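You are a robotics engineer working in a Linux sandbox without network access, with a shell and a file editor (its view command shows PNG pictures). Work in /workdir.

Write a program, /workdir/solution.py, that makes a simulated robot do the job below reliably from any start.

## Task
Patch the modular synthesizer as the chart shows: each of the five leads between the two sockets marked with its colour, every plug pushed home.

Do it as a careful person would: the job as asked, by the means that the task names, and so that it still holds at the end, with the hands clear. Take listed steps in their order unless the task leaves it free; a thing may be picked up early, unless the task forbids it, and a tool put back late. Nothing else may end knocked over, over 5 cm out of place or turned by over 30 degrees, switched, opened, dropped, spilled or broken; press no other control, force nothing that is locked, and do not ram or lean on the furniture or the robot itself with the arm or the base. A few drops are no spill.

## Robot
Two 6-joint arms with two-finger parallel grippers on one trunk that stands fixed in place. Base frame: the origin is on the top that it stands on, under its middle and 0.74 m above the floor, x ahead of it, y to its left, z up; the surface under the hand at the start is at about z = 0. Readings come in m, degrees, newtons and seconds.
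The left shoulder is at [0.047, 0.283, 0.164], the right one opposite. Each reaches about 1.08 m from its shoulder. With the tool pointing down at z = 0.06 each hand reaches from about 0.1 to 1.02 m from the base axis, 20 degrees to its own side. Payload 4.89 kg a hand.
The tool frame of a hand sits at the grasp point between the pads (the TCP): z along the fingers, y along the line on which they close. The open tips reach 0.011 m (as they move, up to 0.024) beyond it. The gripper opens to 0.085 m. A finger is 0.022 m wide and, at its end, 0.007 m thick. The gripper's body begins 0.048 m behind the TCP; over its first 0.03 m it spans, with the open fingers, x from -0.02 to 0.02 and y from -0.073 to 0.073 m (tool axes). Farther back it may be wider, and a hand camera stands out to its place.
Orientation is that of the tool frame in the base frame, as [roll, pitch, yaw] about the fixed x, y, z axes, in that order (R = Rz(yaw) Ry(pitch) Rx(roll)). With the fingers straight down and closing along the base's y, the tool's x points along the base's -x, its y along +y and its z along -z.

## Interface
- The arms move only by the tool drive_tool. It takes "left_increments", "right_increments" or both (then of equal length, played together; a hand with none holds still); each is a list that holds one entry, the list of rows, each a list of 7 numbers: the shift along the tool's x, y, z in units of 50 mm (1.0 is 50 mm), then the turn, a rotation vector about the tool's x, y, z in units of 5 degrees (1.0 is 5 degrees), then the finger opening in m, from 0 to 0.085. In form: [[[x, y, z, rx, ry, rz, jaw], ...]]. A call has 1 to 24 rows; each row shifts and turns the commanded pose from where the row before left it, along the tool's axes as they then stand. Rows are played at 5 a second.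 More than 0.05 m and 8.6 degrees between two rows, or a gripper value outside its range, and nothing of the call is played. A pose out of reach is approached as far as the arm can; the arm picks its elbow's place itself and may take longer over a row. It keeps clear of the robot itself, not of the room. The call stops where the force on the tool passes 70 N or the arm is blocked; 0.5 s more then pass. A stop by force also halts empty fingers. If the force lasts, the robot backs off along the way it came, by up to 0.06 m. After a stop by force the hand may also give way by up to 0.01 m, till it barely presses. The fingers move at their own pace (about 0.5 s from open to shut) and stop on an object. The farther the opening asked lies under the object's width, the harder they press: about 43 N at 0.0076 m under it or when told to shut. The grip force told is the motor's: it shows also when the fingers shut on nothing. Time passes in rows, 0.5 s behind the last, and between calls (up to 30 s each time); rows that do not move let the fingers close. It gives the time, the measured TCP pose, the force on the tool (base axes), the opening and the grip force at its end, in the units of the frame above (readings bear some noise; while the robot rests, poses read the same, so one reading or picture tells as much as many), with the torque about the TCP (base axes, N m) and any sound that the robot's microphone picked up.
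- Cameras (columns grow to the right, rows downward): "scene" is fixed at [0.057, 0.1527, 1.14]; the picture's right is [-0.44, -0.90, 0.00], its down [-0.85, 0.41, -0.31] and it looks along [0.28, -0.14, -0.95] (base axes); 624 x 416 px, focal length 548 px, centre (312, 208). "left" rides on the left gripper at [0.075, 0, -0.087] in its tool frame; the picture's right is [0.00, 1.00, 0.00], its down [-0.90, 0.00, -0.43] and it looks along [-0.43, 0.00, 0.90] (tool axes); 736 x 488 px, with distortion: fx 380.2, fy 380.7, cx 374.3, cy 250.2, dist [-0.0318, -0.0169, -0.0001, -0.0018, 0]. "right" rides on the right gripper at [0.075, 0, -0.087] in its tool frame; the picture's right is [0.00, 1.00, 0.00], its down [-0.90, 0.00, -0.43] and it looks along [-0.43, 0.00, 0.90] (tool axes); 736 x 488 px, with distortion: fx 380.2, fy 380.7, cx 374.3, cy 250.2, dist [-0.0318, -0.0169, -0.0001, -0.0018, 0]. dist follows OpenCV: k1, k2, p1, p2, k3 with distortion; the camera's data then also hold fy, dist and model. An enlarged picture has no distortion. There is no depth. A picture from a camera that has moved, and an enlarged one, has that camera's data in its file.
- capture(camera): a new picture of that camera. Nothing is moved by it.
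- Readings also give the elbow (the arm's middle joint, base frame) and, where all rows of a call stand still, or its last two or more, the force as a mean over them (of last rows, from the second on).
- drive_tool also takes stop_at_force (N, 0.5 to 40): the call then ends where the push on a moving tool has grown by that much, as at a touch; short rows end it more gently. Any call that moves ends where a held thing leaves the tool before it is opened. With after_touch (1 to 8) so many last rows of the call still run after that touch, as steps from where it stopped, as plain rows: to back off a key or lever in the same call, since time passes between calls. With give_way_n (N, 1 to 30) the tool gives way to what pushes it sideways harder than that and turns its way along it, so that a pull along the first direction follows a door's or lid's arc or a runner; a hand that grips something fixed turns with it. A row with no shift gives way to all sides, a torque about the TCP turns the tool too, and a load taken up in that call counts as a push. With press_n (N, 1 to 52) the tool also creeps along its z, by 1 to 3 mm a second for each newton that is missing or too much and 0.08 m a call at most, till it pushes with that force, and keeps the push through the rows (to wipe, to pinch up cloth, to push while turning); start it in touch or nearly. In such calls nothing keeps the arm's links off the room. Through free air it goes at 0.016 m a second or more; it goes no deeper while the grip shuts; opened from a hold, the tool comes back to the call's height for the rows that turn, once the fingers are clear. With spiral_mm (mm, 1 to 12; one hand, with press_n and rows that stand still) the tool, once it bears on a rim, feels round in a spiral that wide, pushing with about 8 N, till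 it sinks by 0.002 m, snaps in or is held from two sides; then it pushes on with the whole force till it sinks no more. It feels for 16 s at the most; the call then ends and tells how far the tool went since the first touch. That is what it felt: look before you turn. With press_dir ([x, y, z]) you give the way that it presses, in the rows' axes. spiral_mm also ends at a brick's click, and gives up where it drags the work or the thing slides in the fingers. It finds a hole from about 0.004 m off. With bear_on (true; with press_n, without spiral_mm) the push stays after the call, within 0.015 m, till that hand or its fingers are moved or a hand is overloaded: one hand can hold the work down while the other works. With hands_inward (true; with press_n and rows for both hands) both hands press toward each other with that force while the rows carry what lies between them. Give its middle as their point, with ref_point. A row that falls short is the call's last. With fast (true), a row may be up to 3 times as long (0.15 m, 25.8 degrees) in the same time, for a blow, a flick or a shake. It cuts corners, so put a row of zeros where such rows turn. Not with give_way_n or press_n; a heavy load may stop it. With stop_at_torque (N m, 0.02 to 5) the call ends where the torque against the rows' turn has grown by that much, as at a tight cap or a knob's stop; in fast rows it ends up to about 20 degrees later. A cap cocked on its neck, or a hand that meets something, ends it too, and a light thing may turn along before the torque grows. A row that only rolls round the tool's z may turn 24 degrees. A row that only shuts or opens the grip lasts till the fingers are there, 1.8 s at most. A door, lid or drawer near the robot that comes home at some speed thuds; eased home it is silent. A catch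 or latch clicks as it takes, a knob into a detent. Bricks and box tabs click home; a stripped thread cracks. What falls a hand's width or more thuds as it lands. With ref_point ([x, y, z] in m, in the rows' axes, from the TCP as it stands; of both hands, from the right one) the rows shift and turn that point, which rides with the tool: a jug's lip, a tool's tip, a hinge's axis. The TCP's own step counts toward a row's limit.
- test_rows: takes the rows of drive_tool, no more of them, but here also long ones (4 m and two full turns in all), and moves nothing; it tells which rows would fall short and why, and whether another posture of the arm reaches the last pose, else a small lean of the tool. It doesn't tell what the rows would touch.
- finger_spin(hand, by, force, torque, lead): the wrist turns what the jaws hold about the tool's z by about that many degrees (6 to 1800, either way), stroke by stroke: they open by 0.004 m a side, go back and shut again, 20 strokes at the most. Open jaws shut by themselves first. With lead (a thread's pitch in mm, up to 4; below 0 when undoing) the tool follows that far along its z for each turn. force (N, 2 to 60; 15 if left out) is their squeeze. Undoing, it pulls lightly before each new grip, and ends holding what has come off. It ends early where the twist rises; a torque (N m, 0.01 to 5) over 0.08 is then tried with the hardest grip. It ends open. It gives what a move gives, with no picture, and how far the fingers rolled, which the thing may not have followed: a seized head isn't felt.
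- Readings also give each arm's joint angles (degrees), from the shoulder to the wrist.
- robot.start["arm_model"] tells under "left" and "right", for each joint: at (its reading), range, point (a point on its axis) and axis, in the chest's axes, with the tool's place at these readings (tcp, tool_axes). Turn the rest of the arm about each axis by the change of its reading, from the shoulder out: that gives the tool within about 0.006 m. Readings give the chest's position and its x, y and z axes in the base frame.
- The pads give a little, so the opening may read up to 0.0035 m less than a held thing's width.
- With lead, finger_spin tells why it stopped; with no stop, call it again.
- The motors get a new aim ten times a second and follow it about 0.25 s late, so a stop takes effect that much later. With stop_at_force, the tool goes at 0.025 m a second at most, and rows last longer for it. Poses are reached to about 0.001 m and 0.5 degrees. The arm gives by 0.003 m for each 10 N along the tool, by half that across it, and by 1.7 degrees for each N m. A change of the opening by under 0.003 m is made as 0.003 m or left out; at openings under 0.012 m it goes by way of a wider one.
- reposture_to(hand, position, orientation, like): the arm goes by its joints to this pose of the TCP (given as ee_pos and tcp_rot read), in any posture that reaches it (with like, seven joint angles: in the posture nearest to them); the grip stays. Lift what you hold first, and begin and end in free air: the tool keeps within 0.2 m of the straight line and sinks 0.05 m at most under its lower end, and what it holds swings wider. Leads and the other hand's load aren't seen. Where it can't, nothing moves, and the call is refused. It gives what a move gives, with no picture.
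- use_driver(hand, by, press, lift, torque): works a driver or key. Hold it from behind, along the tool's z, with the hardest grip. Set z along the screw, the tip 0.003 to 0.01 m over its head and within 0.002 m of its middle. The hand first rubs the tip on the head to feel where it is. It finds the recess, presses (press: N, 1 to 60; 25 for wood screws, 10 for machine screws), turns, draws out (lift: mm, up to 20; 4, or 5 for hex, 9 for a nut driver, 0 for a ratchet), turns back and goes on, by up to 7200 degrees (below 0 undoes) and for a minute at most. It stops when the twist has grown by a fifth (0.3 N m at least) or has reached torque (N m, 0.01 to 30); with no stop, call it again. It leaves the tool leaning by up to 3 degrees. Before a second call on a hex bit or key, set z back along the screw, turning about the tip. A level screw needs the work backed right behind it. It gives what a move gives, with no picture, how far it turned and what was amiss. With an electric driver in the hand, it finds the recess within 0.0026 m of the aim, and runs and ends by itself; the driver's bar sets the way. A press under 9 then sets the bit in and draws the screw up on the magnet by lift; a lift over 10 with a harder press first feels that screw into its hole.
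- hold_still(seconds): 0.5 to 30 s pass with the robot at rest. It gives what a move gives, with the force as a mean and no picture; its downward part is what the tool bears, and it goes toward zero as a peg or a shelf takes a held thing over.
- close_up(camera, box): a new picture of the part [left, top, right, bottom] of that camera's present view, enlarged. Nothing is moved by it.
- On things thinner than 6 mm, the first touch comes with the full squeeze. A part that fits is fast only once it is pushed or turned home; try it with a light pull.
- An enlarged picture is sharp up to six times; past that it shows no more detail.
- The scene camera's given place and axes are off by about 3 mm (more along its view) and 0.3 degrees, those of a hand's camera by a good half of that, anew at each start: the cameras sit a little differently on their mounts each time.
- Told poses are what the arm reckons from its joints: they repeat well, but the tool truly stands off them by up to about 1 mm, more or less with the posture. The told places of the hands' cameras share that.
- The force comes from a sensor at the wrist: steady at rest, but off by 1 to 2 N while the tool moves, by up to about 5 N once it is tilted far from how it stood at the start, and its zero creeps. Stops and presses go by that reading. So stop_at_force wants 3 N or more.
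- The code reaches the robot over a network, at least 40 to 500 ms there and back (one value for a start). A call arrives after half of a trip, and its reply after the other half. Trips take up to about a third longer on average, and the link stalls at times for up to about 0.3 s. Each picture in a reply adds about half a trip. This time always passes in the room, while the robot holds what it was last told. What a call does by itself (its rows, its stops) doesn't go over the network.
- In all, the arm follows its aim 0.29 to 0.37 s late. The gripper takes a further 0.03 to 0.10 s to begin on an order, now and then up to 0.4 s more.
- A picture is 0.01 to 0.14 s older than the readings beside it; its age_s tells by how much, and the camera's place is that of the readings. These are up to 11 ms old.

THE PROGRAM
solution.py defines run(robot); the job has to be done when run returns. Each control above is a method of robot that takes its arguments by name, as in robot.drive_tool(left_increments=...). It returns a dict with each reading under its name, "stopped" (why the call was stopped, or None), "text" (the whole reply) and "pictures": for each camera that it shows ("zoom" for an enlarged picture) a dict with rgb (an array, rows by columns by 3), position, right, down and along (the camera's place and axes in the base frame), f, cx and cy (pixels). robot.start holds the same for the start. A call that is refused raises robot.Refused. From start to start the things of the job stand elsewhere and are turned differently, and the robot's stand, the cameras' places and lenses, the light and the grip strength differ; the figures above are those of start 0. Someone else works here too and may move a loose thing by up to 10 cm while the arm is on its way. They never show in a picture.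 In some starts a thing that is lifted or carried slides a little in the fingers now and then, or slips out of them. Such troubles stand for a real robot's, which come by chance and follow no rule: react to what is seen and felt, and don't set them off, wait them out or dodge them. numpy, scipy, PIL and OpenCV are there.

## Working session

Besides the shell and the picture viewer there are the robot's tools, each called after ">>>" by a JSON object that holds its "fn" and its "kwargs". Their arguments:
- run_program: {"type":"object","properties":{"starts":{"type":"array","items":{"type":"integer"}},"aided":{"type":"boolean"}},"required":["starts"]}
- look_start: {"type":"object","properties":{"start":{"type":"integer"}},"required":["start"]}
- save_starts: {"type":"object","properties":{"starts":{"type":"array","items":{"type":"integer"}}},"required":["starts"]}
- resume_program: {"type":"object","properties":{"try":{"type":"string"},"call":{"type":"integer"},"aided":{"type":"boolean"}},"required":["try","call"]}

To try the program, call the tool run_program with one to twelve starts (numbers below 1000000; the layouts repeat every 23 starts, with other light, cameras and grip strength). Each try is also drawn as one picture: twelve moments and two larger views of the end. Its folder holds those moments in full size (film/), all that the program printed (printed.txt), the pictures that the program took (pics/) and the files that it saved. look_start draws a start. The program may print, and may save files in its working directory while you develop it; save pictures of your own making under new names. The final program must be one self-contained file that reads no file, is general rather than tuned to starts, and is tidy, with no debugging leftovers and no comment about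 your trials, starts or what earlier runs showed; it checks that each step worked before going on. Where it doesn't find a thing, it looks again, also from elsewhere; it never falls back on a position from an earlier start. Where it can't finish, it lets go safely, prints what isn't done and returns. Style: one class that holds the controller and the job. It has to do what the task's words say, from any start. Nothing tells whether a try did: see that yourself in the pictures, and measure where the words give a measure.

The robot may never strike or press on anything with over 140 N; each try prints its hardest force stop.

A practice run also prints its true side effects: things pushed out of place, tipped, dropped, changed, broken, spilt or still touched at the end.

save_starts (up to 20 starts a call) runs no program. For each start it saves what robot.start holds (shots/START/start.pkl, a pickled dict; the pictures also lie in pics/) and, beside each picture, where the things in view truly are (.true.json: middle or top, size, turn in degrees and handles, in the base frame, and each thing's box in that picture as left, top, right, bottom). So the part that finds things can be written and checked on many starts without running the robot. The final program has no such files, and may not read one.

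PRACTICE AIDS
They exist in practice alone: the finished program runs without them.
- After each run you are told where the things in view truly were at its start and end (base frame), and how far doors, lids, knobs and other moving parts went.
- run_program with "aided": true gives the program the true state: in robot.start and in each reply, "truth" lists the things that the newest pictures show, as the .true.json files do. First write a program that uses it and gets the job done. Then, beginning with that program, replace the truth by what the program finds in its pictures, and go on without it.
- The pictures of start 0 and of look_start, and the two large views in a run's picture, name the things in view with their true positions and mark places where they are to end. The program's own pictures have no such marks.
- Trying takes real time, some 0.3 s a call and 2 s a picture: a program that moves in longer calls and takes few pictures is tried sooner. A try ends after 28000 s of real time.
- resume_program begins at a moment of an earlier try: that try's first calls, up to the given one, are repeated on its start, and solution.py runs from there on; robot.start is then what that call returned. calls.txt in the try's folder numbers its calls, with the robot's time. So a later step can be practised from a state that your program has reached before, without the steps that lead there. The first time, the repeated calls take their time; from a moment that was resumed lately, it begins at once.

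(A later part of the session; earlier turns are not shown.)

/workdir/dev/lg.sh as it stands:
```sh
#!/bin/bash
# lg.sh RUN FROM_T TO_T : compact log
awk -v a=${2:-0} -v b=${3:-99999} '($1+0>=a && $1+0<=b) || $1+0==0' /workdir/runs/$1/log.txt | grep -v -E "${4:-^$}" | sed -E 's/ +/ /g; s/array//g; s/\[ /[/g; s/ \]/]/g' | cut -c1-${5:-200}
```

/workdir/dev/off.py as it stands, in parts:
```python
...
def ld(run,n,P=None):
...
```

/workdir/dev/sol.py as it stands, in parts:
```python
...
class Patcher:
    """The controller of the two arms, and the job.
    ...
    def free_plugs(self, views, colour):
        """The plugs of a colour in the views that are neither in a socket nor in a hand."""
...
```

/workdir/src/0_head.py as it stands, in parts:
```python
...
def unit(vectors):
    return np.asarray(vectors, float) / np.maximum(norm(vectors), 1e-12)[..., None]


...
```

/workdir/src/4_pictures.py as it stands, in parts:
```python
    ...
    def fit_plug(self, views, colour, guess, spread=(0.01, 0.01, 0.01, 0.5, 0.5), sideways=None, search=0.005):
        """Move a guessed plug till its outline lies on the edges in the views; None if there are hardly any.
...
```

View /workdir/pics/m.png

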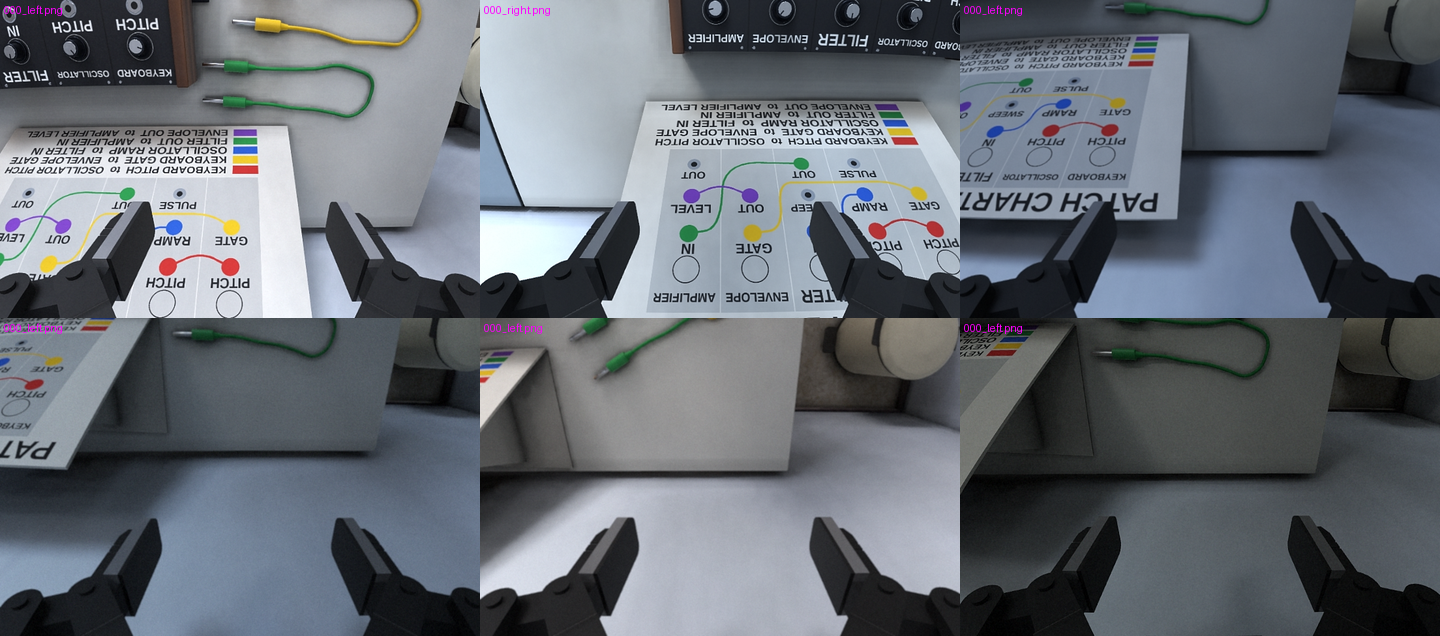

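```bash
cd /workdir; cat > /tmp/a.py <<'E'
from off import *
sol.Patcher.log=lambda *a:None
def get(n,gain,blur):
    P,v=ld('030_start74',n); v.rgb=v.rgb*gain; v.tints={}
    if blur: v.rgb=cv2.GaussianBlur(v.rgb,(0,0),blur)
    return P,v
P,v=ld('030_start74',1); px=cv2.blur(v.rgb,(5,5))[::4,::4].reshape(-1,3); val=px.max(axis=1); print('level',np.median(px[(px.min(axis=1)>.6*val)&(val>np.median(val))]))
P,v=ld('030_start74',6); px=cv2.blur(v.rgb,(5,5))[::4,::4].reshape(-1,3); val=px.max(axis=1); print(v.hand,'level',np.median(px[(px.min(axis=1)>.6*val)&(val>np.median(val))]))
plug=Record(tip=np.array([.4954,.2217,.007]),axis=unit([-.05,-1,0]))
for gain,blur in ((1,0),(2,0),(3,0),(4,0),(6,0),(3,.7),(4,.7),(4,1)):
    out=[]
    for n in (35,42,47):
        P,v=get(n,gain,blur); s=P.fit_plug([v],'green',plug,(0.005, 0.005, 0.0005, 0.1, 0.02)); out.append('%.2f %s'%(s.match,((s.tip-plug.tip)*1000).round(1)[:2]))
    for n in (33,36,38,43):
        P,a=get(n,gain,blur); P,b=get(n+1,gain,blur); F=P.free_plugs([a,b],'green'); out.append(' '.join('%.2f%s'%(f.match,(f.tip*1000).round()[:2]) for f in F))
    print(gain,blur,' | '.join(out))
E
dev/py /tmp/a.py; dev/lg.sh 030_start74 2200 2360 'cand|  at |snap|STOP|jaw|slide|^(left|right|chest)' 220
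```

```text
level 30.715683
right level 117.590935
1 0 0.41 [-0.  -1.2] | 0.37 [ 0.4 -2. ] | 0.44 [-0.4  0.8] | 0.52[445. 232.] 0.63[495. 222.] |  |  | 
2 0 0.56 [ 0.3 -1.2] | 0.56 [-0.1 -1.8] | 0.67 [-0.3  0.9] | 0.96[445. 232.] 0.93[496. 222.] | 0.85[496. 221.] 0.81[444. 231.] | 0.63[445. 230.] 0.67[495. 221.] | 0.93[496. 221.] 0.81[446. 231.]
3 0 0.70 [ 0.1 -1.1] | 0.74 [ 0.  -1.7] | 0.81 [0.4 0.5] | 0.96[445. 232.] 0.93[496. 222.] | 0.93[496. 221.] 0.81[444. 231.] | 0.89[445. 230.] 0.78[496. 221.] | 0.93[496. 221.] 0.93[445. 231.]
4 0 0.78 [ 0.5 -0.8] | 0.85 [ 0.1 -0.7] | 0.85 [0.3 0.6] | 0.89[445. 232.] 0.93[496. 222.] | 1.00[496. 221.] 0.89[444. 231.] | 0.93[445. 230.] 0.74[496. 221.] | 0.93[497. 221.] 0.93[445. 231.]
6 0 0.85 [ 0.2 -0.1] | 0.74 [-0.  -0.9] | 0.93 [0.1 0.6] | 0.93[445. 232.] 0.93[496. 222.] | 0.96[496. 221.] 0.85[444. 230.] | 0.93[445. 230.] 0.93[495. 221.] | 0.93[496. 221.] 0.96[445. 231.]
3 0.7 0.67 [ 0.2 -1.4] | 0.70 [-0.2 -1.6] | 0.74 [ 0.3 -0.8] | 0.89[446. 232.] 0.93[496. 222.] | 0.93[496. 221.] 0.78[444. 230.] | 0.85[445. 230.] 0.81[496. 221.] | 0.96[496. 221.] 0.93[446. 231.]
4 0.7 0.74 [0.2 1.2] | 0.63 [ 0.5 -2.5] | 0.85 [0.3 0.5] | 0.89[446. 232.] 0.93[496. 222.] | 0.89[445. 230.] 0.96[496. 221.] | 0.89[445. 230.] 0.85[496. 221.] | 0.93[445. 231.] 0.89[496. 221.]
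4 1 0.70 [ 0.1 -0.8] | 0.63 [ 0.2 -2. ] | 0.85 [0.4 0.5] | 0.93[446. 232.] 0.96[496. 222.] | 0.96[496. 221.] 0.81[444. 230.] | 0.78[496. 221.] 0.89[445. 231.] | 0.96[446. 231.] 0.96[496. 221.]
2200.8 pushed 9:0 12:0 15:0 16:4 18:9 20:8 23:9 27:7* 28:12* 28:21* 41.800
2207.0 standing 12 (0.60, 13, 2, ([-0.25, -0.01, -0.78]))
2217.8 order [(1, 'red'), (6.0, 'green')]
2229.2 SEARCH [261.95 339.97 0.] [(([220.62, 369.17, 7.]), ([-0.53, 0.85, -0.]))]
2229.2 choices [(-0.16, 'left', ([221., 369., 7.]))]
2236.8 choices [(-0.16, 'left', ([220., 369., 7.]))]
2236.8 PICK left red [220.45 368.88 7.] [-0.54 0.84 -0.]
2240.4 grip 0.945 0.020 [0. 0. 1.] [-0.27 0.04 -0.96]
2242.2 SHORT 0.049 0847
2242.2 SETBACK a straight move is out of reach
2254.3 order [(1, 'red'), (6.0, 'green')]
2254.3 choices [(-0.16, 'left', ([220., 369., 7.]))]
2262.0 choices [(-0.16, 'left', ([220., 369., 7.]))]
2262.0 PICK left red [220.07 368.8 7.] [-0.54 0.84 -0.]
2267.5 grip 0.945 0.020 [0. 0. 1.] [-0.27 0.03 -0.96]
2269.0 SHORT 0.047 0847
2269.0 SETBACK a straight move is out of reach
2283.8 order [(1, 'red'), (6.0, 'green')]
2283.8 choices [(-0.16, 'left', ([220., 369., 7.]))]
2292.3 choices [(-0.16, 'left', ([220., 369., 7.]))]
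2292.3 PICK left red [220.49 368.8 7.] [-0.54 0.84 -0.]
2299.9 grip 0.945 0.020 [0. 0. 1.] [-0.27 0.04 -0.96]
2301.3 SHORT 0.046 0847
2301.3 SETBACK a straight move is out of reach
2319.6 order [(1, 'red'), (6.0, 'green')]
2319.6 SEIZE red 12
2338.0 UNPLUG 12
2341.4 hold []
```

```bash
cd /workdir; grep -A14 -E '^ *2240.4 +at' runs/030_start74/log.txt | cut -c1-420; grep -B2 -A9 SHORT runs/025_start56/log.txt | cut -c1-300 | head -20; grep -c SHORT runs/0{17,22,25,30}_*/log.txt | grep -v ':0'
```

```text
2240.4   at left [232.34 358.25 128.68] err [-0.16 -0.43 -0.37] 0.213 F [-1.  -1.   0.6] w 0.085 j [-16. -39. 145.  92.  96. -74.] D 0
2240.4 grip 0.945 0.020 [0. 0. 1.] [-0.27  0.04 -0.96]
2242.2 SHORT 0.049 0847
right_finger_force: 0.1
right_joint angles: [-46.3, -26.9, 0.0, 108.3, 81.3, 89.9, 43.9]
right_elbow: [-0.0681, -0.276, 0.543]
left joints allow a turn about the tool's z of: [100.0, -250.0]
chest position: [0.0001, -0.0003, 0.164]
chest axes: [[1.0, 0.0, 0.0], [0.0, 1.0, 0.0], [0.0, 0.0, 1.0]]
2242.2 SETBACK a straight move is out of reach
2254.3   at left [361.04 540.15 359.08] err [ 1.04  0.15 -0.92] 0.600 F [-1.3 -1.7  0.4] w 0.085 j [-46. -27. 108.  81.  90. -46.] D 0
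2254.3 order [(1, 'red'), (6.0, 'green')]
2254.3 choices [(-0.16, 'left', array([220., 369.,   7.]))]
2257.7   at left [220.84 302.25 235.78] err [ 1.2  -0.39 -1.22] 0.224 F [-0.9 -1.1  0.8] w 0.085 j [ -6. -53. 135.  82.  90. -46.] D 0
2259.5   at left [219.84 302.35 197.38] err [ 0.2  -0.29  0.38] 0.224 F [-0.7 -1.   1.4] w 0.085 j [ -6. -54. 140.  86.  90. -46.] D 0
1554.6 choices [(1.05, 'right', array([ 285., -308.,    7.])), (0.45, 'right', array([ 239., -297.,    7.]))]
1564.3   at right [ 203.2  -311.16  287.23] err [-0.24 -0.24  0.23] 0.100 F [ 0.1  2.1 -1.1] w 0.085 j [-11. -56. 127.  71.  90. 129.] D 0
1566.3 SHORT 0.020 out of reach, approached as far as the arm can: row 4 (row 4: the arm would meet the robot's body; short by 0.013 m and 0.0 degrees)
right joints allow a turn about the tool's z of: [40.0, 0.0]
chest position: [-0.0001, -0.0001, 0.1642]
chest axes: [[1.0, 0.0, 0.0], [0.0, 1.0, 0.0], [0.0, 0.0, 1.0]]
1568.0 SHORT 0.124 out of reach, approached as far as the arm can: row 2 (row 2: the arm would meet the robot's body; short by 0.007 m and 5.0 degrees)
right joints allow a turn about the tool's z of: [40.0, 0.0]
chest position: [-0.0001, -0.0001, 0.1642]
chest axes: [[1.0, 0.0, 0.0], [0.0, 1.0, 0.0], [0.0, 0.0, 1.0]]
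1570.2   at right [ 214.6  -305.36  196.73] err [-0.27 -1.03 -0.27] 0.300 F [-0.5  1.2 -1.3] w 0.085 j [ -7. -56. 141.  85.  90. 152.] D 0
1570.2 snap v099_r
1572.8 SHORT 0.015 out of reach, approached as far as the arm can: row 3 (row 3: the arm would meet the robot's body; short by 0.005 m and 0.0 degrees)
right joints allow a turn about the tool's z of: [40.0, 0.0]
chest position: [-0.0001, -0.0001, 0.1642]
chest axes: [[1.0, 0.0, 0.0], [0.0, 1.0, 0.0], [0.0, 0.0, 1.0]]
1572.8 SETBACK a straight move is out of reach
1582.0   at right [ 235.7  -362.26  390.13] err [-0.8  0.6 -0. ] 0.000 F [-0.2  1.2 -1.6] w 0.085 j [-29. -48. 110.  61.  90. 130.] D 0
1585.6   at right [ 360.2  -540.66  360.73] err [ 0.2  -0.66  0.73] 0.224 F [-0.4  1.5 -1.6] w 0.085 j [-46. -27. 108.  81.  90.  44.] D 0
1585.6 order [(0.18, 'yellow'), (0.07, 'blue')]
runs/022_start24/log.txt:4
runs/022_start28/log.txt:3
runs/022_start30/log.txt:1
runs/025_start49/log.txt:1
runs/025_start51/log.txt:1
runs/025_start56/log.txt:3
runs/030_start74/log.txt:3
```

```bash
cd /workdir; ls; wc -l src/*; ls runs | tail -30
```

```text
dev
pics
runs
shots
solution.py
src
start0
   136 src/0_head.py
    26 src/1_init.py
   131 src/2_arms.py
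   246 src/3_motion.py
   404 src/4_pictures.py
   111 src/5_looking.py
   522 src/6_hands.py
   190 src/7_job.py
     3 src/9_run.py
  1769 total
025_start46
025_start47
025_start48
025_start49
025_start50
025_start51
025_start52
025_start53
025_start54
025_start55
025_start56
025_start57
026_start53
027_start53
028_start53
029_start1
029_start2
029_start5
030_start69
030_start70
030_start71
030_start72
030_start73
030_start74
030_start75
030_start76
030_start77
030_start78
030_start79
030_start80
```

```bash
cd /workdir; cat src/0_head.py src/1_init.py src/2_arms.py
```

```text
"""Patch a modular synthesizer as its chart shows.

One hand lifts a plug by its pin, the other takes it over by the barrel and pushes it into its socket.
Lengths are in metres, angles in radians and forces in newtons, in the robot's base frame.
"""
import itertools
from types import SimpleNamespace as Record

import cv2
import numpy as np
from scipy.ndimage import gaussian_filter1d, map_coordinates
from scipy.optimize import least_squares
from scipy.spatial.distance import cdist
from scipy.spatial.transform import Rotation

AHEAD, LEFT, UP = np.eye(3)
HANDS = ("left", "right")
OTHER = {"left": "right", "right": "left"}
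SIDE = {"left": 1, "right": -1}
HUES = {"red": 0, "yellow": 45, "green": 135, "blue": 223, "purple": 267}

# A plug, measured back from the tip of its pin, and its cable.
PIN_END, BARREL_END, PLUG_END = 0.028, 0.060, 0.072
BARREL_MIDDLE = (PIN_END + BARREL_END) / 2
PIN_RADIUS, BARREL_RADIUS, CABLE_RADIUS = 0.0032, 0.007, 0.002
CABLE_LENGTH = 0.38
EDGE_INSET = 0.5  # pixels by which shading and rounded rims draw the coloured edge in

# The synthesizer's case around its sockets, and the chart's stand.
CASE_HEIGHT, KNOB_BEHIND = 0.058, 0.041
CASE_FRONT, CASE_BACK, CASE_SIDE = 0.026, 0.085, 0.051
CHART_WIDTH, CHART_HEIGHT = 0.42, 0.265

# The gripper, in its tool frame.
JAW_OPEN, FINGERTIP = 0.085, 0.0238
CAMERA = np.array([0.075, 0.0, -0.087])

# How a plug is held for plugging in: by the barrel, leaning so that the cable passes the palm.
BARREL_HOLD = Record(by_pin=False, tip=np.array([0.0139, 0.0, 0.0641]), axis=np.array([np.sin(0.26), 0.0, np.cos(0.26)]))
HOVER = 0.10
PUSH, SNAG = 46, 7

# Where to feel for a socket's hole: the cable tends to swing the tip of a held plug towards the camera.
PIVOT_TO_TIP = 0.05
PROBES = 0.001 * np.array([(1.3, 0), (3.3, 0), (-0.7, 0), (5.3, 0), (2.3, 1.5), (2.3, -1.5), (7.3, 0), (0.3, 1.5),
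                           (0.3, -1.5), (-2.7, 0), (4.3, 1.5), (4.3, -1.5), (9.3, 0), (-4.7, 0), (6.3, 1.5), (6.3, -1.5),
                           (11.3, 0), (-1.7, 1.5), (-1.7, -1.5), (-6.7, 0), (13.3, 0)])

# Where a lead that is laid out from a socket may have its free pin: straight on, and to the side that it curls to.
LANDINGS = np.array([[0.28, 0.0], [0.24, 0.055], [0.195, 0.11]])

# The robot's own post and the gap that moves keep. An arm that comes too near to itself changes its posture.
POLE = Record(middle=0.6 * UP, axes=np.eye(3), half=np.array([0.05, 0.05, 0.6]))
POLE_BEADS = np.array([[0, 0, z, 0.05] for z in np.arange(0, 1, 0.04)])
MARGIN, OWN_MARGIN = 0.012, 0.016

# How far apart a lead's ends may be drawn, and how far its loop reaches.
SPAN = 0.78 * CABLE_LENGTH
LOOP_REACH = 0.9 * CABLE_LENGTH

ROUNDS = 45


def norm(vectors):
    return np.sqrt(np.sum(np.square(vectors), axis=-1))


def unit(vectors):
    return np.asarray(vectors, float) / np.maximum(norm(vectors), 1e-12)[..., None]


def cross(a, b):
    return np.array([a[1] * b[2] - a[2] * b[1], a[2] * b[0] - a[0] * b[2], a[0] * b[1] - a[1] * b[0]])


def level(vector):
    return np.asarray(vector) * [1, 1, 0]


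def heading(angle):
    return np.array([np.cos(angle), np.sin(angle), 0.0])


def spin(axis, angle):
    x, y, z = axis
    skew = np.array([[0, -z, y], [z, 0, -x], [-y, x, 0]])
    return np.eye(3) + np.sin(angle) * skew + (1 - np.cos(angle)) * (skew @ skew)


def turn_about(axis, a, b):
    """The angle about the axis that leads from direction a to direction b."""
    return np.arctan2(axis @ cross(a, b), a @ b - (a @ axis) * (b @ axis))


def angle_between(a, b):
    return np.arccos(np.clip(a @ b, -1, 1))


def turn_between(axes_a, axes_b):
    return np.arccos(np.clip((np.sum(axes_a * axes_b) - 1) / 2, -1, 1))


def frame(z, towards_x):
    """Axes (as columns) with the given z, and x as near to the given direction as can be."""
    z = unit(z)
    x = unit(towards_x - z * (z @ towards_x))
    return np.column_stack([x, cross(z, x), z])


def beads(a, b, radius, gap):
    """Spheres (x, y, z, radius) that fill a rod from a to b."""
    count = int(np.ceil(norm(np.subtract(b, a)) / gap)) + 1
    return np.column_stack([np.linspace(a, b, count), np.full(count, radius)])


def box_distance(box, points):
    excess = np.abs((points - box.middle) @ box.axes) - box.half
    return norm(np.maximum(excess, 0)) + np.minimum(excess.max(axis=-1), 0)


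def box_hides(box, eye, points):
    start, step = (eye - box.middle) @ box.axes, (points - eye) @ box.axes + 1e-12
    a, b = (-box.half - start) / step, (box.half - start) / step
    enter, leave = np.minimum(a, b).max(axis=-1), np.maximum(a, b).min(axis=-1)
    return (enter < leave) & (enter < 1) & (leave > 0)


def segment_distance(a, b, points):
    share = np.clip((points - a) @ (b - a) / max((b - a) @ (b - a), 1e-12), 0, 1)
    return norm(points - a - share[..., None] * (b - a))


def point_on(plug, from_tip):
    return plug.tip - np.multiply.outer(from_tip, plug.axis)


class Patcher:
    """The controller of the two arms, and the job.

    A step that doesn't work out raises RuntimeError; the job then takes stock and tries again.
    """

    def __init__(self, robot):
        self.robot, self.reply = robot, robot.start
        chest = np.array(robot.start["chest position"], float)
        self.arms = {hand: self.build_arm(robot.start["arm_model"][hand], chest) for hand in HANDS}
        self.jaw = {hand: JAW_OPEN for hand in HANDS}
        self.held = {hand: None for hand in HANDS}
        self.mount = {hand: np.zeros(9) for hand in HANDS}
        self.white, self.shapes = {}, {}
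        self.case = self.chart = self.sockets = self.patch = None
        self.wall = np.inf
        self.bumps = np.zeros((0, 4))
        self.filled, self.trails, self.proud = {}, {}, {}
        self.curls, self.failures = dict.fromkeys(HUES, 0), dict.fromkeys(HUES, 0)
        self.loose = {colour: [] for colour in HUES}
        self.random, self.setbacks, self.trouble = np.random.default_rng(0), 0, None

    def ranked(self, options):
        """Options (cost, ...) from the cheapest on; after setbacks chance has a say, so that a retry differs."""
        return sorted(options, key=lambda option: option[0] + 0.15 * min(self.setbacks, 5) * self.random.random())

    # ------------------------------------------------------------------ the arms' geometry

    @staticmethod
    def build_arm(model, chest):
        used = [0, 1, 3, 4, 5, 6]
        arm = Record(at=np.radians(model["at"])[used], limits=np.radians(model["range"])[used],
                     points=np.array(model["point"])[used] + chest, axes=unit(np.array(model["axis"])[used]),
                     tcp=np.array(model["tcp"]) + chest,
                     tool=Rotation.from_matrix(np.array(model["tool_axes"]).T).as_matrix())
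        root, shoulder, elbow, forearm_end = arm.points[:4]
        hinge = arm.axes[1]
        arm.hand_length = (arm.tcp - arm.points[4]) @ arm.tool[:, 2]
        wrist = arm.tcp - arm.hand_length * arm.tool[:, 2]
        arm.offset = (wrist - root) @ hinge
        arm.knuckle = (wrist - forearm_end) @ arm.axes[4]
        arm.upper, arm.fore = (link - hinge * (link @ hinge) for link in (elbow - shoulder, forearm_end - elbow))
        out, bend = hinge * np.sign(arm.offset), wrist - arm.knuckle * arm.axes[4]
        base = level(root) + shoulder[2] * UP
        arm.links = [beads(base - 0.13 * UP, base + 0.02 * UP, 0.078, 0.05),
                     np.vstack([beads(base + 0.05 * out, base + 0.158 * out, 0.066, 0.04),
                                beads(base + 0.138 * out, elbow + 0.131 * out, 0.06, 0.05)]),
                     np.vstack([beads(elbow + 0.02 * out, elbow + 0.14 * out, 0.064, 0.05),
                                beads(elbow, forearm_end, 0.05, 0.045)]),
                     beads(forearm_end - 0.02 * out, bend, 0.05, 0.04),
                     beads(bend - 0.015 * unit(wrist - bend), wrist, 0.05, 0.04)]
        return arm

    def chain(self, hand, joints):
        """How each link is turned and shifted from where the arm's model has it."""
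        arm = self.arms[hand]
        turn, shift, links = np.eye(3), np.zeros(3), []
        for axis, point, angle in zip(arm.axes, arm.points, joints - arm.at):
            step = spin(axis, angle)
            shift = shift + turn @ (point - step @ point)
            turn = turn @ step
            links.append((turn, shift))
        return links

    def posture(self, hand, place, axes):
        """The arm's state for a pose of the tool, with the elbow up as it starts; None if there is none."""
        arm = self.arms[hand]
        hinge = arm.axes[1]
        wrist = place - arm.hand_length * axes[:, 2] - arm.points[0]
        reach = wrist[0] ** 2 + wrist[1] ** 2 - arm.offset ** 2
        if reach < 0.06 ** 2:
            return None
        pan = turn_about(arm.axes[0], np.sqrt(reach) * cross(hinge, UP) + arm.offset * hinge, wrist)
        back = spin(arm.axes[0], -pan)
        tool = back @ axes
        if abs(hinge @ tool[:, 2]) > 0.93:
            return None
        knuckle = unit(cross(hinge, tool[:, 2])) * np.sign(cross(hinge, arm.tool[:, 2]) @ arm.axes[4])
        end = arm.points[0] + back @ wrist - knuckle * arm.knuckle - arm.points[1]
        end -= hinge * (end @ hinge)
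        upper, fore = norm(arm.upper), norm(arm.fore)
        cosine = (end @ end - upper ** 2 - fore ** 2) / (2 * upper * fore)
        if not -0.93 < cosine < 0.96:
            return None
        elbow = np.arccos(cosine) - turn_about(hinge, arm.upper, arm.fore)
        lift = turn_about(hinge, arm.upper + spin(hinge, elbow) @ arm.fore, end)
        pitch = turn_about(hinge, arm.axes[4], knuckle)
        tool = spin(hinge, -pitch) @ tool
        yaw = turn_about(arm.axes[4], arm.tool[:, 2], tool[:, 2])
        roll = turn_about(arm.axes[5], arm.tool[:, 0], spin(arm.axes[4], -yaw) @ tool[:, 0])
        joints = arm.at + [pan, lift, elbow, (pitch - lift - elbow) * np.sign(arm.axes[3] @ hinge), yaw, roll]
        middle = arm.limits.mean(axis=1)
        joints = (joints - middle + np.pi) % (2 * np.pi) - np.pi + middle
        if np.any(joints < arm.limits[:, 0] + 0.04) or np.any(joints > arm.limits[:, 1] - 0.04):
            return None
        return Record(hand=hand, place=np.asarray(place, float), axes=axes, joints=joints)

    def state(self, hand):
        return Record(hand=hand, place=self.reply[hand + "_ee_pos"] + self.mount[hand][6:],
                      axes=Rotation.from_euler("xyz", self.reply[hand + "_tcp_rot"], degrees=True).as_matrix(),
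                      joints=np.radians(np.delete(self.reply[hand + "_joint angles"], 2)))

    def width(self, hand):
        return self.reply[hand + "_width"]

    def lost(self, hand):
        return self.held[hand] and self.width(hand) < 0.002

    def force(self, hand):
        return np.array(self.reply[hand + "_ft_force"], float)

    @staticmethod
    def finger_root(width):
        """Where a finger is hinged to its linkage at an opening: y and z in the tool frame."""
        y = 0.0075 + width / 2
        return y, np.sqrt(0.0575 ** 2 - (y - 0.0132) ** 2) - 0.0776

    def finger_boxes(self, hand):
        state, width = self.state(hand), self.width(hand)
        y, z = self.finger_root(width)
        parts = [((0, sign * (width / 2 + 0.0045), z + 0.026), (0.011, 0.004, 0.019)) for sign in (1, -1)]
        parts += [((0, sign * (y + 0.008), z + 0.004), (0.014, 0.012, 0.016)) for sign in (1, -1)]
        parts += [((0, sign * (y / 2 + 0.036), z / 2 - 0.037), (0.016, 0.034 - y / 2, 0.03)) for sign in (1, -1)]
        parts += [((0, 0, -0.16), (0.036, 0.04, 0.09))]
        return [Record(middle=state.place + state.axes @ middle, axes=state.axes, half=np.array(half))
                for middle, half in parts]

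    def hand_spheres(self, width):
        """Spheres that fill a hand with its camera, in the tool frame."""
        width = round(width, 3)
        if width not in self.shapes:
            y, z = self.finger_root(width)
            crank = 0.8 * (1 - width / JAW_OPEN) - 0.13
            knuckle = np.array([0, 0.0306 + 0.0318 * np.cos(crank), 0.0318 * np.sin(crank) - 0.0836])
            parts = [beads((0, y + 0.013, z - 0.005), knuckle, 0.015, 0.018)]
            for x in (-1, 1):
                pad = (0.0065 * x, width / 2 + 0.004)
                parts += [beads((*pad, z + 0.040), (*pad, z + 0.010), 0.0045, 0.008),
                          beads((0.0105 * x, width / 2, z + 0.044), (0.0105 * x, width / 2 + 0.007, z + 0.044), 0, 1),
                          beads((0.004 * x, y + 0.002, z + 0.014), (0.004 * x, y + 0.006, z), 0.010, 0.02),
                          beads((0.011 * x, y, z - 0.002), (0.011 * x, 0.013, -0.07), 0.009, 0.02)]
            finger = np.vstack(parts)
            self.shapes[width] = np.vstack([finger, finger * [1, -1, 1, 1],
                                            beads((0, 0, -0.098), (0, 0, -0.262), 0.046, 0.033),
                                            beads(CAMERA + [0.003, 0, -0.008], (0.05, 0, -0.125), 0.024, 0.025),
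                                            beads((-0.042, 0, -0.09), (-0.042, 0, -0.115), 0.024, 0.025)])
        return self.shapes[width]

    def spheres(self, state, width=None):
        """An arm as spheres in the room: those of its links, and those of its hand."""
        if not hasattr(state, "links"):
            state.links = [np.column_stack([link[:, :3] @ turn.T + shift, link[:, 3]])
                           for link, (turn, shift) in zip(self.arms[state.hand].links,
                                                          self.chain(state.hand, state.joints))]
        shape = self.hand_spheres(self.width(state.hand) if width is None else width)
        return state.links, np.column_stack([shape[:, :3] @ state.axes.T + state.place, shape[:, 3]])
```

```bash
cd /workdir; cat src/3_motion.py
```

```text
    # ------------------------------------------------------------------ clearance

    def room_gap(self, spheres, skip=None):
        """The least gap between spheres and the room, with the plugs that stand in sockets other than this one."""
        points = spheres[:, :3]
        gaps = [points[:, 2], self.wall - points[:, 0]]
        gaps += [box_distance(box, points) for box in (POLE, self.case, self.chart) if box]
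        standing = [beads(self.sockets[index], self.sockets[index] + 0.045 * UP, 0.009, 0.009)
                    for index in self.filled if index != skip]
        return min((np.min(gaps, axis=0) - spheres[:, 3]).min(), self.gap(spheres, np.vstack([self.bumps] + standing)))

    def cable_gap(self, spheres):
        """The least gap between spheres and the space that the cables take over the panel."""
        if not self.filled:
            return np.inf
        space = Record(middle=self.case.middle, axes=self.case.axes, half=self.case.half + 0.075 * UP)
        return (box_distance(space, spheres[:, :3]) - spheres[:, 3]).min()

    def own_gap(self, state):
        """The least gap of an arm to itself, with its fingers open."""
        links, palm = self.spheres(state, JAW_OPEN)
        return min(self.gap(np.vstack([*links[3:], palm]), np.vstack(links[:2])),
                   self.gap(palm[palm[:, 3] < 0.04], links[2]), self.gap(links[1], POLE_BEADS))

    @staticmethod
    def gap(a, b):
        return (cdist(a[:, :3], b[:, :3]) - a[:, 3:] - b[:, 3]).min() if len(a) and len(b) else np.inf

    def gaps(self, states, others=None, widths=None, roomy=False, skip=None):
        """The gaps of arms in these states to each other, themselves and the room; if roomy, for cables and plugs too."""
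        everyone = {hand: self.state(hand) for hand in HANDS if hand not in states} | (others or {}) | states
        bodies = {hand: self.spheres(state, (widths or {}).get(hand)) for hand, state in everyone.items()}
        (links_a, palm_a), (links_b, palm_b) = bodies.values()
        gaps = [min(self.gap(palm_a, palm_b), self.gap(np.vstack([*links_a, palm_a]), np.vstack(links_b)) - 0.02,
                    self.gap(np.vstack(links_a), palm_b) - 0.02)]
        for hand, state in states.items():
            links, palm = bodies[hand]
            body = np.vstack([*links[2:], palm])
            gaps += [self.own_gap(state) - OWN_MARGIN, self.room_gap(body, skip)]
            if roomy:
                gaps.append(self.cable_gap(body))
            if roomy and self.held[hand]:
                plug = self.plug_spheres(self.plug_in(state))
                gaps += [self.room_gap(plug, skip), self.cable_gap(plug)]
        return np.array(gaps)

    def clearance(self, *arguments, **options):
        return self.gaps(*arguments, **options).min()

    @staticmethod
    def plug_spheres(plug):
        return np.vstack([beads(point_on(plug, PIN_RADIUS), point_on(plug, PIN_END), PIN_RADIUS, 0.005),
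                          beads(point_on(plug, PIN_END + 0.003), point_on(plug, PLUG_END), BARREL_RADIUS, 0.008)])

    def plug_in(self, state):
        """Where the plug that a hand holds is, with the hand in this state."""
        hold = self.held[state.hand]
        return Record(tip=state.place + state.axes @ hold.tip, axis=state.axes @ hold.axis)

    def span(self, states):
        """How far apart the ends of the lead in hand are, where both are fast."""
        holders = [hand for hand in HANDS if self.held[hand]]
        ends = [point_on(self.plug_in(states.get(hand) or self.state(hand)), PLUG_END) for hand in holders]
        ends += [self.sockets[index] + (PLUG_END - PIN_END) * UP for index, colour in self.filled.items()
                 if holders and colour == self.held[holders[0]].colour]
        return norm(ends[0] - ends[1]) if len(ends) == 2 else 0.0

    def loop_depth(self, spheres):
        """How deep spheres are within the reach of the finished leads' loops."""
        loops = [self.sockets[self.patch[colour]] + (PLUG_END - PIN_END) * UP
                 for colour in set(self.filled.values()) if not self.missing(colour)]
        return np.max([(LOOP_REACH - cdist(spheres[:, :3], ends).sum(axis=1)) / 2 + spheres[:, 3] for ends in loops],
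                      initial=0)

    def may_catch(self, states):
        return any((self.held[hand] and self.filled) or self.loop_depth(self.spheres(state)[1]) > 0
                   for hand, state in states.items())

    def exposure(self, way):
        """How much a way sweeps the hands sideways through the loops."""
        return sum(self.loop_depth(self.spheres(b[hand])[1])
                   * (norm(level(b[hand].place - a[hand].place)) + 0.08 * turn_between(a[hand].axes, b[hand].axes))
                   for a, b in zip(way, way[1:]) for hand in a)

    # ------------------------------------------------------------------ motion

    def turning(self, start, goal):
        """The tool's axes on the way between two states, by the share of the way; big turns follow the joints."""
        if np.abs(goal.joints - start.joints).max() < 1.0:
            vector = Rotation.from_matrix(start.axes.T @ goal.axes).as_rotvec()
            return lambda share: start.axes @ spin(unit(vector), share * norm(vector))
        tool = self.arms[start.hand].tool
        return lambda share: self.chain(start.hand, start.joints + share * (goal.joints - start.joints))[-1][0] @ tool

    def leg(self, starts, goals, step=0.04):
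        """The states, row by row, of a straight move that eases in and out; None if an arm can't follow it."""
        turnings = {hand: self.turning(starts[hand], goal) for hand, goal in goals.items()}
        rows = 0.0
        for hand, goal in goals.items():
            samples = [turnings[hand](share) for share in np.linspace(0, 1, 7)]
            turn = 6 * max(turn_between(a, b) for a, b in zip(samples, samples[1:]))
            rows = max(rows, norm(goal.place - starts[hand].place) / step, turn / np.radians(7.5))
        count = int(np.ceil(rows)) + 2
        speeds = np.minimum(1, np.minimum(np.arange(count) + 0.5, count - np.arange(count) - 0.5) / 2)
        way, last = [], starts
        for share in np.cumsum(speeds)[:-1] / speeds.sum():
            way.append({hand: self.posture(hand, starts[hand].place + share * (goal.place - starts[hand].place),
                                           turnings[hand](share)) for hand, goal in goals.items()})
            if not all(way[-1].values()):
                return None
        for states in way + [goals]:
            if any(np.abs(states[hand].joints - last[hand].joints).max() > 0.6 for hand in goals):
                return None
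            last = states
        return way + [goals]

    def route(self, goals, widths=None, detours=25):
        """Legs that lead to the goals clear of everything and without straining the lead; None if none is found."""
        starts = {hand: self.state(hand) for hand in goals}
        others = {hand: self.state(hand) for hand in HANDS if hand not in goals}
        widths = {hand: max(self.width(hand), (widths or {}).get(hand, 0)) for hand in goals}
        margins = np.minimum(MARGIN, np.minimum(*(self.gaps(ends, others, widths, True) for ends in (starts, goals))) - 0.002)
        slack = max(SPAN, self.span(starts), self.span(goals)) + 0.005

        def raised(states, by):
            return [{hand: self.shifted(state, by * UP) for hand, state in states.items()}] if by else []

        def aside(scatter):
            share = self.random.uniform(0.2, 0.8)
            return {hand: self.posture(hand, starts[hand].place + share * (goal.place - starts[hand].place)
                                       + self.random.normal(0, scatter, 3) + scatter * UP,
                                       self.turning(starts[hand], goal)(self.random.uniform()))
                    for hand, goal in goals.items()}

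        def laid(stops):
            if all(all(stop.values()) for stop in stops):
                legs = [self.leg(a, b) for a, b in zip([starts] + stops, stops + [goals])]
                if all(legs) and all(self.span(states) <= slack for way in legs for states in way):
                    return legs
            return None

        rises = (0, 0.04, 0.09, 0.15) if self.filled else (0, 0.09)
        plans = [(up + down, laid(raised(starts, up) + raised(goals, down))) for up in rises for down in rises]
        plans = self.ranked([(rise + 300 * self.exposure(sum(legs, [starts])), legs) for rise, legs in plans if legs])
        for legs in itertools.chain((legs for _, legs in plans),
                                    (laid([aside(0.05 + 0.1 * i / detours)]) for i in range(detours))):
            if legs and all(all(self.gaps(states, others, widths, True) >= margins) for way in legs for states in way):
                return legs
        return None

    def drive(self, rows, **options):
        """Play rows for one hand or both; tells why the call stopped, if it did."""
        self.reply = self.robot.drive_tool(**{hand + "_increments": [[[float(value) for value in row] for row in part]]
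                                              for hand, part in rows.items()}, **options)
        self.log("STOP", self.reply["stopped"]) if self.reply["stopped"] else None  #D
        return self.reply["stopped"]

    def play(self, way, **options):
        rows = {}
        for hand in way[0]:
            states = [self.state(hand)] + [states[hand] for states in way]
            rows[hand] = [[*a.axes.T @ (b.place - a.place) / 0.05,
                           *Rotation.from_matrix(a.axes.T @ b.axes).as_rotvec(degrees=True) / 5, self.jaw[hand]]
                          for a, b in zip(states, states[1:])]
        return self.drive(rows, **options)

    def off_by(self, goals):
        return max(norm(self.state(hand).place - goal.place) + 0.1 * turn_between(self.state(hand).axes, goal.axes)
                   for hand, goal in goals.items())

    def follow(self, way):
        """Go along a way, and tell whether the arm got there; where a cable may catch, go back at the first pull."""
        gone = [{hand: self.state(hand) for hand in way[0]}]
        for wary, part in itertools.groupby(way, self.may_catch):
            part = list(part)
            for rows in (part[first:first + 24] for first in range(0, len(part), 24)):
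                stopped = self.play(rows, **({"stop_at_force": SNAG} if wary else {}))
                gone += rows
                for hand in filter(self.lost, HANDS):
                    raise RuntimeError(f"the {self.held[hand].colour} plug has slipped from the fingers")
                if stopped:
                    self.log("SNAG", [(h, self.force(h), self.state(h).place * 1000) for h in way[0]])  #D
                    self.scene()  #D
                    here = int(np.argmin([self.off_by(states) for states in gone]))
                    self.play(gone[max(here - 2, 0):here + 1][::-1], stop_at_force=3 * SNAG)
                    raise RuntimeError("a move met with resistance")
                if 0.004 < self.off_by(rows[-1]) < 0.015:
                    self.play(rows[-1:], stop_at_force=SNAG)
                if self.off_by(rows[-1]) > 0.008:
                    self.log("SHORT", self.off_by(rows[-1]), self.reply["text"][-300:])  #D
                    return False
        for hand, goal in way[-1].items():  #D
            self.log("  at", hand, self.state(hand).place * 1000, "err", (self.state(hand).place - goal.place) * 1000, np.degrees(turn_between(self.state(hand).axes, goal.axes)), "F", self.force(hand), "w", self.width(hand), "j", np.degrees(self.state(hand).joints).round(), "D %.0f" % (1000 * self.loop_depth(self.spheres(goal)[1])))  #D
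        return True

    def travel(self, options, widths=None):
        """Go to the first option that has a route; each has its goals for one hand or both. Gives that option."""
        for option in itertools.islice(options, 12):
            legs = self.route(option.goals, widths)
            if legs:
                self.jaw.update(widths or {})
                if all(self.follow(way) for way in legs):
                    return option
        raise RuntimeError("no free way was found")

    def glide(self, goal, step=0.025):
        """A short straight move whose way has been checked before."""
        way = goal and self.leg({goal.hand: self.state(goal.hand)}, {goal.hand: goal}, step)
        if not way or not self.follow(way):
            raise RuntimeError("a straight move is out of reach")

    def shifted(self, state, shift):
        return self.posture(state.hand, state.place + shift, state.axes)

    def nudge(self, hand, shift, step=0.004, **options):
        """Shift the commanded pose, whatever the arm has given way by; tells whether the call stopped."""
        count = int(np.clip(np.ceil(norm(shift) / step), 1, 24))
        return self.drive({hand: [[*shift @ self.state(hand).axes / 0.05 / count, 0, 0, 0, self.jaw[hand]]] * count},
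                          **options)

    def set_jaw(self, hand, width):
        self.jaw[hand] = width
        self.nudge(hand, np.zeros(3))
        self.log("  jaw", hand, width, self.width(hand), self.reply[hand + "_finger_force"], self.force(hand))  #D

    def reachable(self, hand, poses, width=None, margin=MARGIN):
        """Options for travel out of (cost, place, axes): those that are free, the cheapest and nearest first."""
        now = self.state(hand)
        states = [(cost, self.posture(hand, place, axes)) for cost, place, axes in poses]
        states = [(cost + 0.15 * np.abs(state.joints - now.joints).max()
                   + 15 * self.loop_depth(self.spheres(state, width)[1]), state) for cost, state in states if state]
        for _, state in self.ranked(states):
            if self.span({hand: state}) <= SPAN and self.clearance({hand: state}, None, {hand: width}, True) >= margin:
                yield Record(goals={hand: state})

    def parked(self, hand):
        side = SIDE[hand] * LEFT
        return self.posture(hand, 0.36 * AHEAD + 0.54 * side + 0.36 * UP, frame(-UP, -side))

    def park(self, hand):
        side, spot = SIDE[hand] * LEFT, self.parked(hand).place
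        if norm(self.state(hand).place - spot) > 0.02:
            poses = [(norm(shift) * 5 + 0.2 * abs(yaw), spot + shift, frame(-UP, spin(UP, yaw) @ -side))
                     for shift in (0 * UP, 0.1 * UP, -0.1 * side) for yaw in np.radians([0, -45, 45, -90, 90])]
            self.travel(self.reachable(hand, poses, JAW_OPEN), {hand: JAW_OPEN})
```

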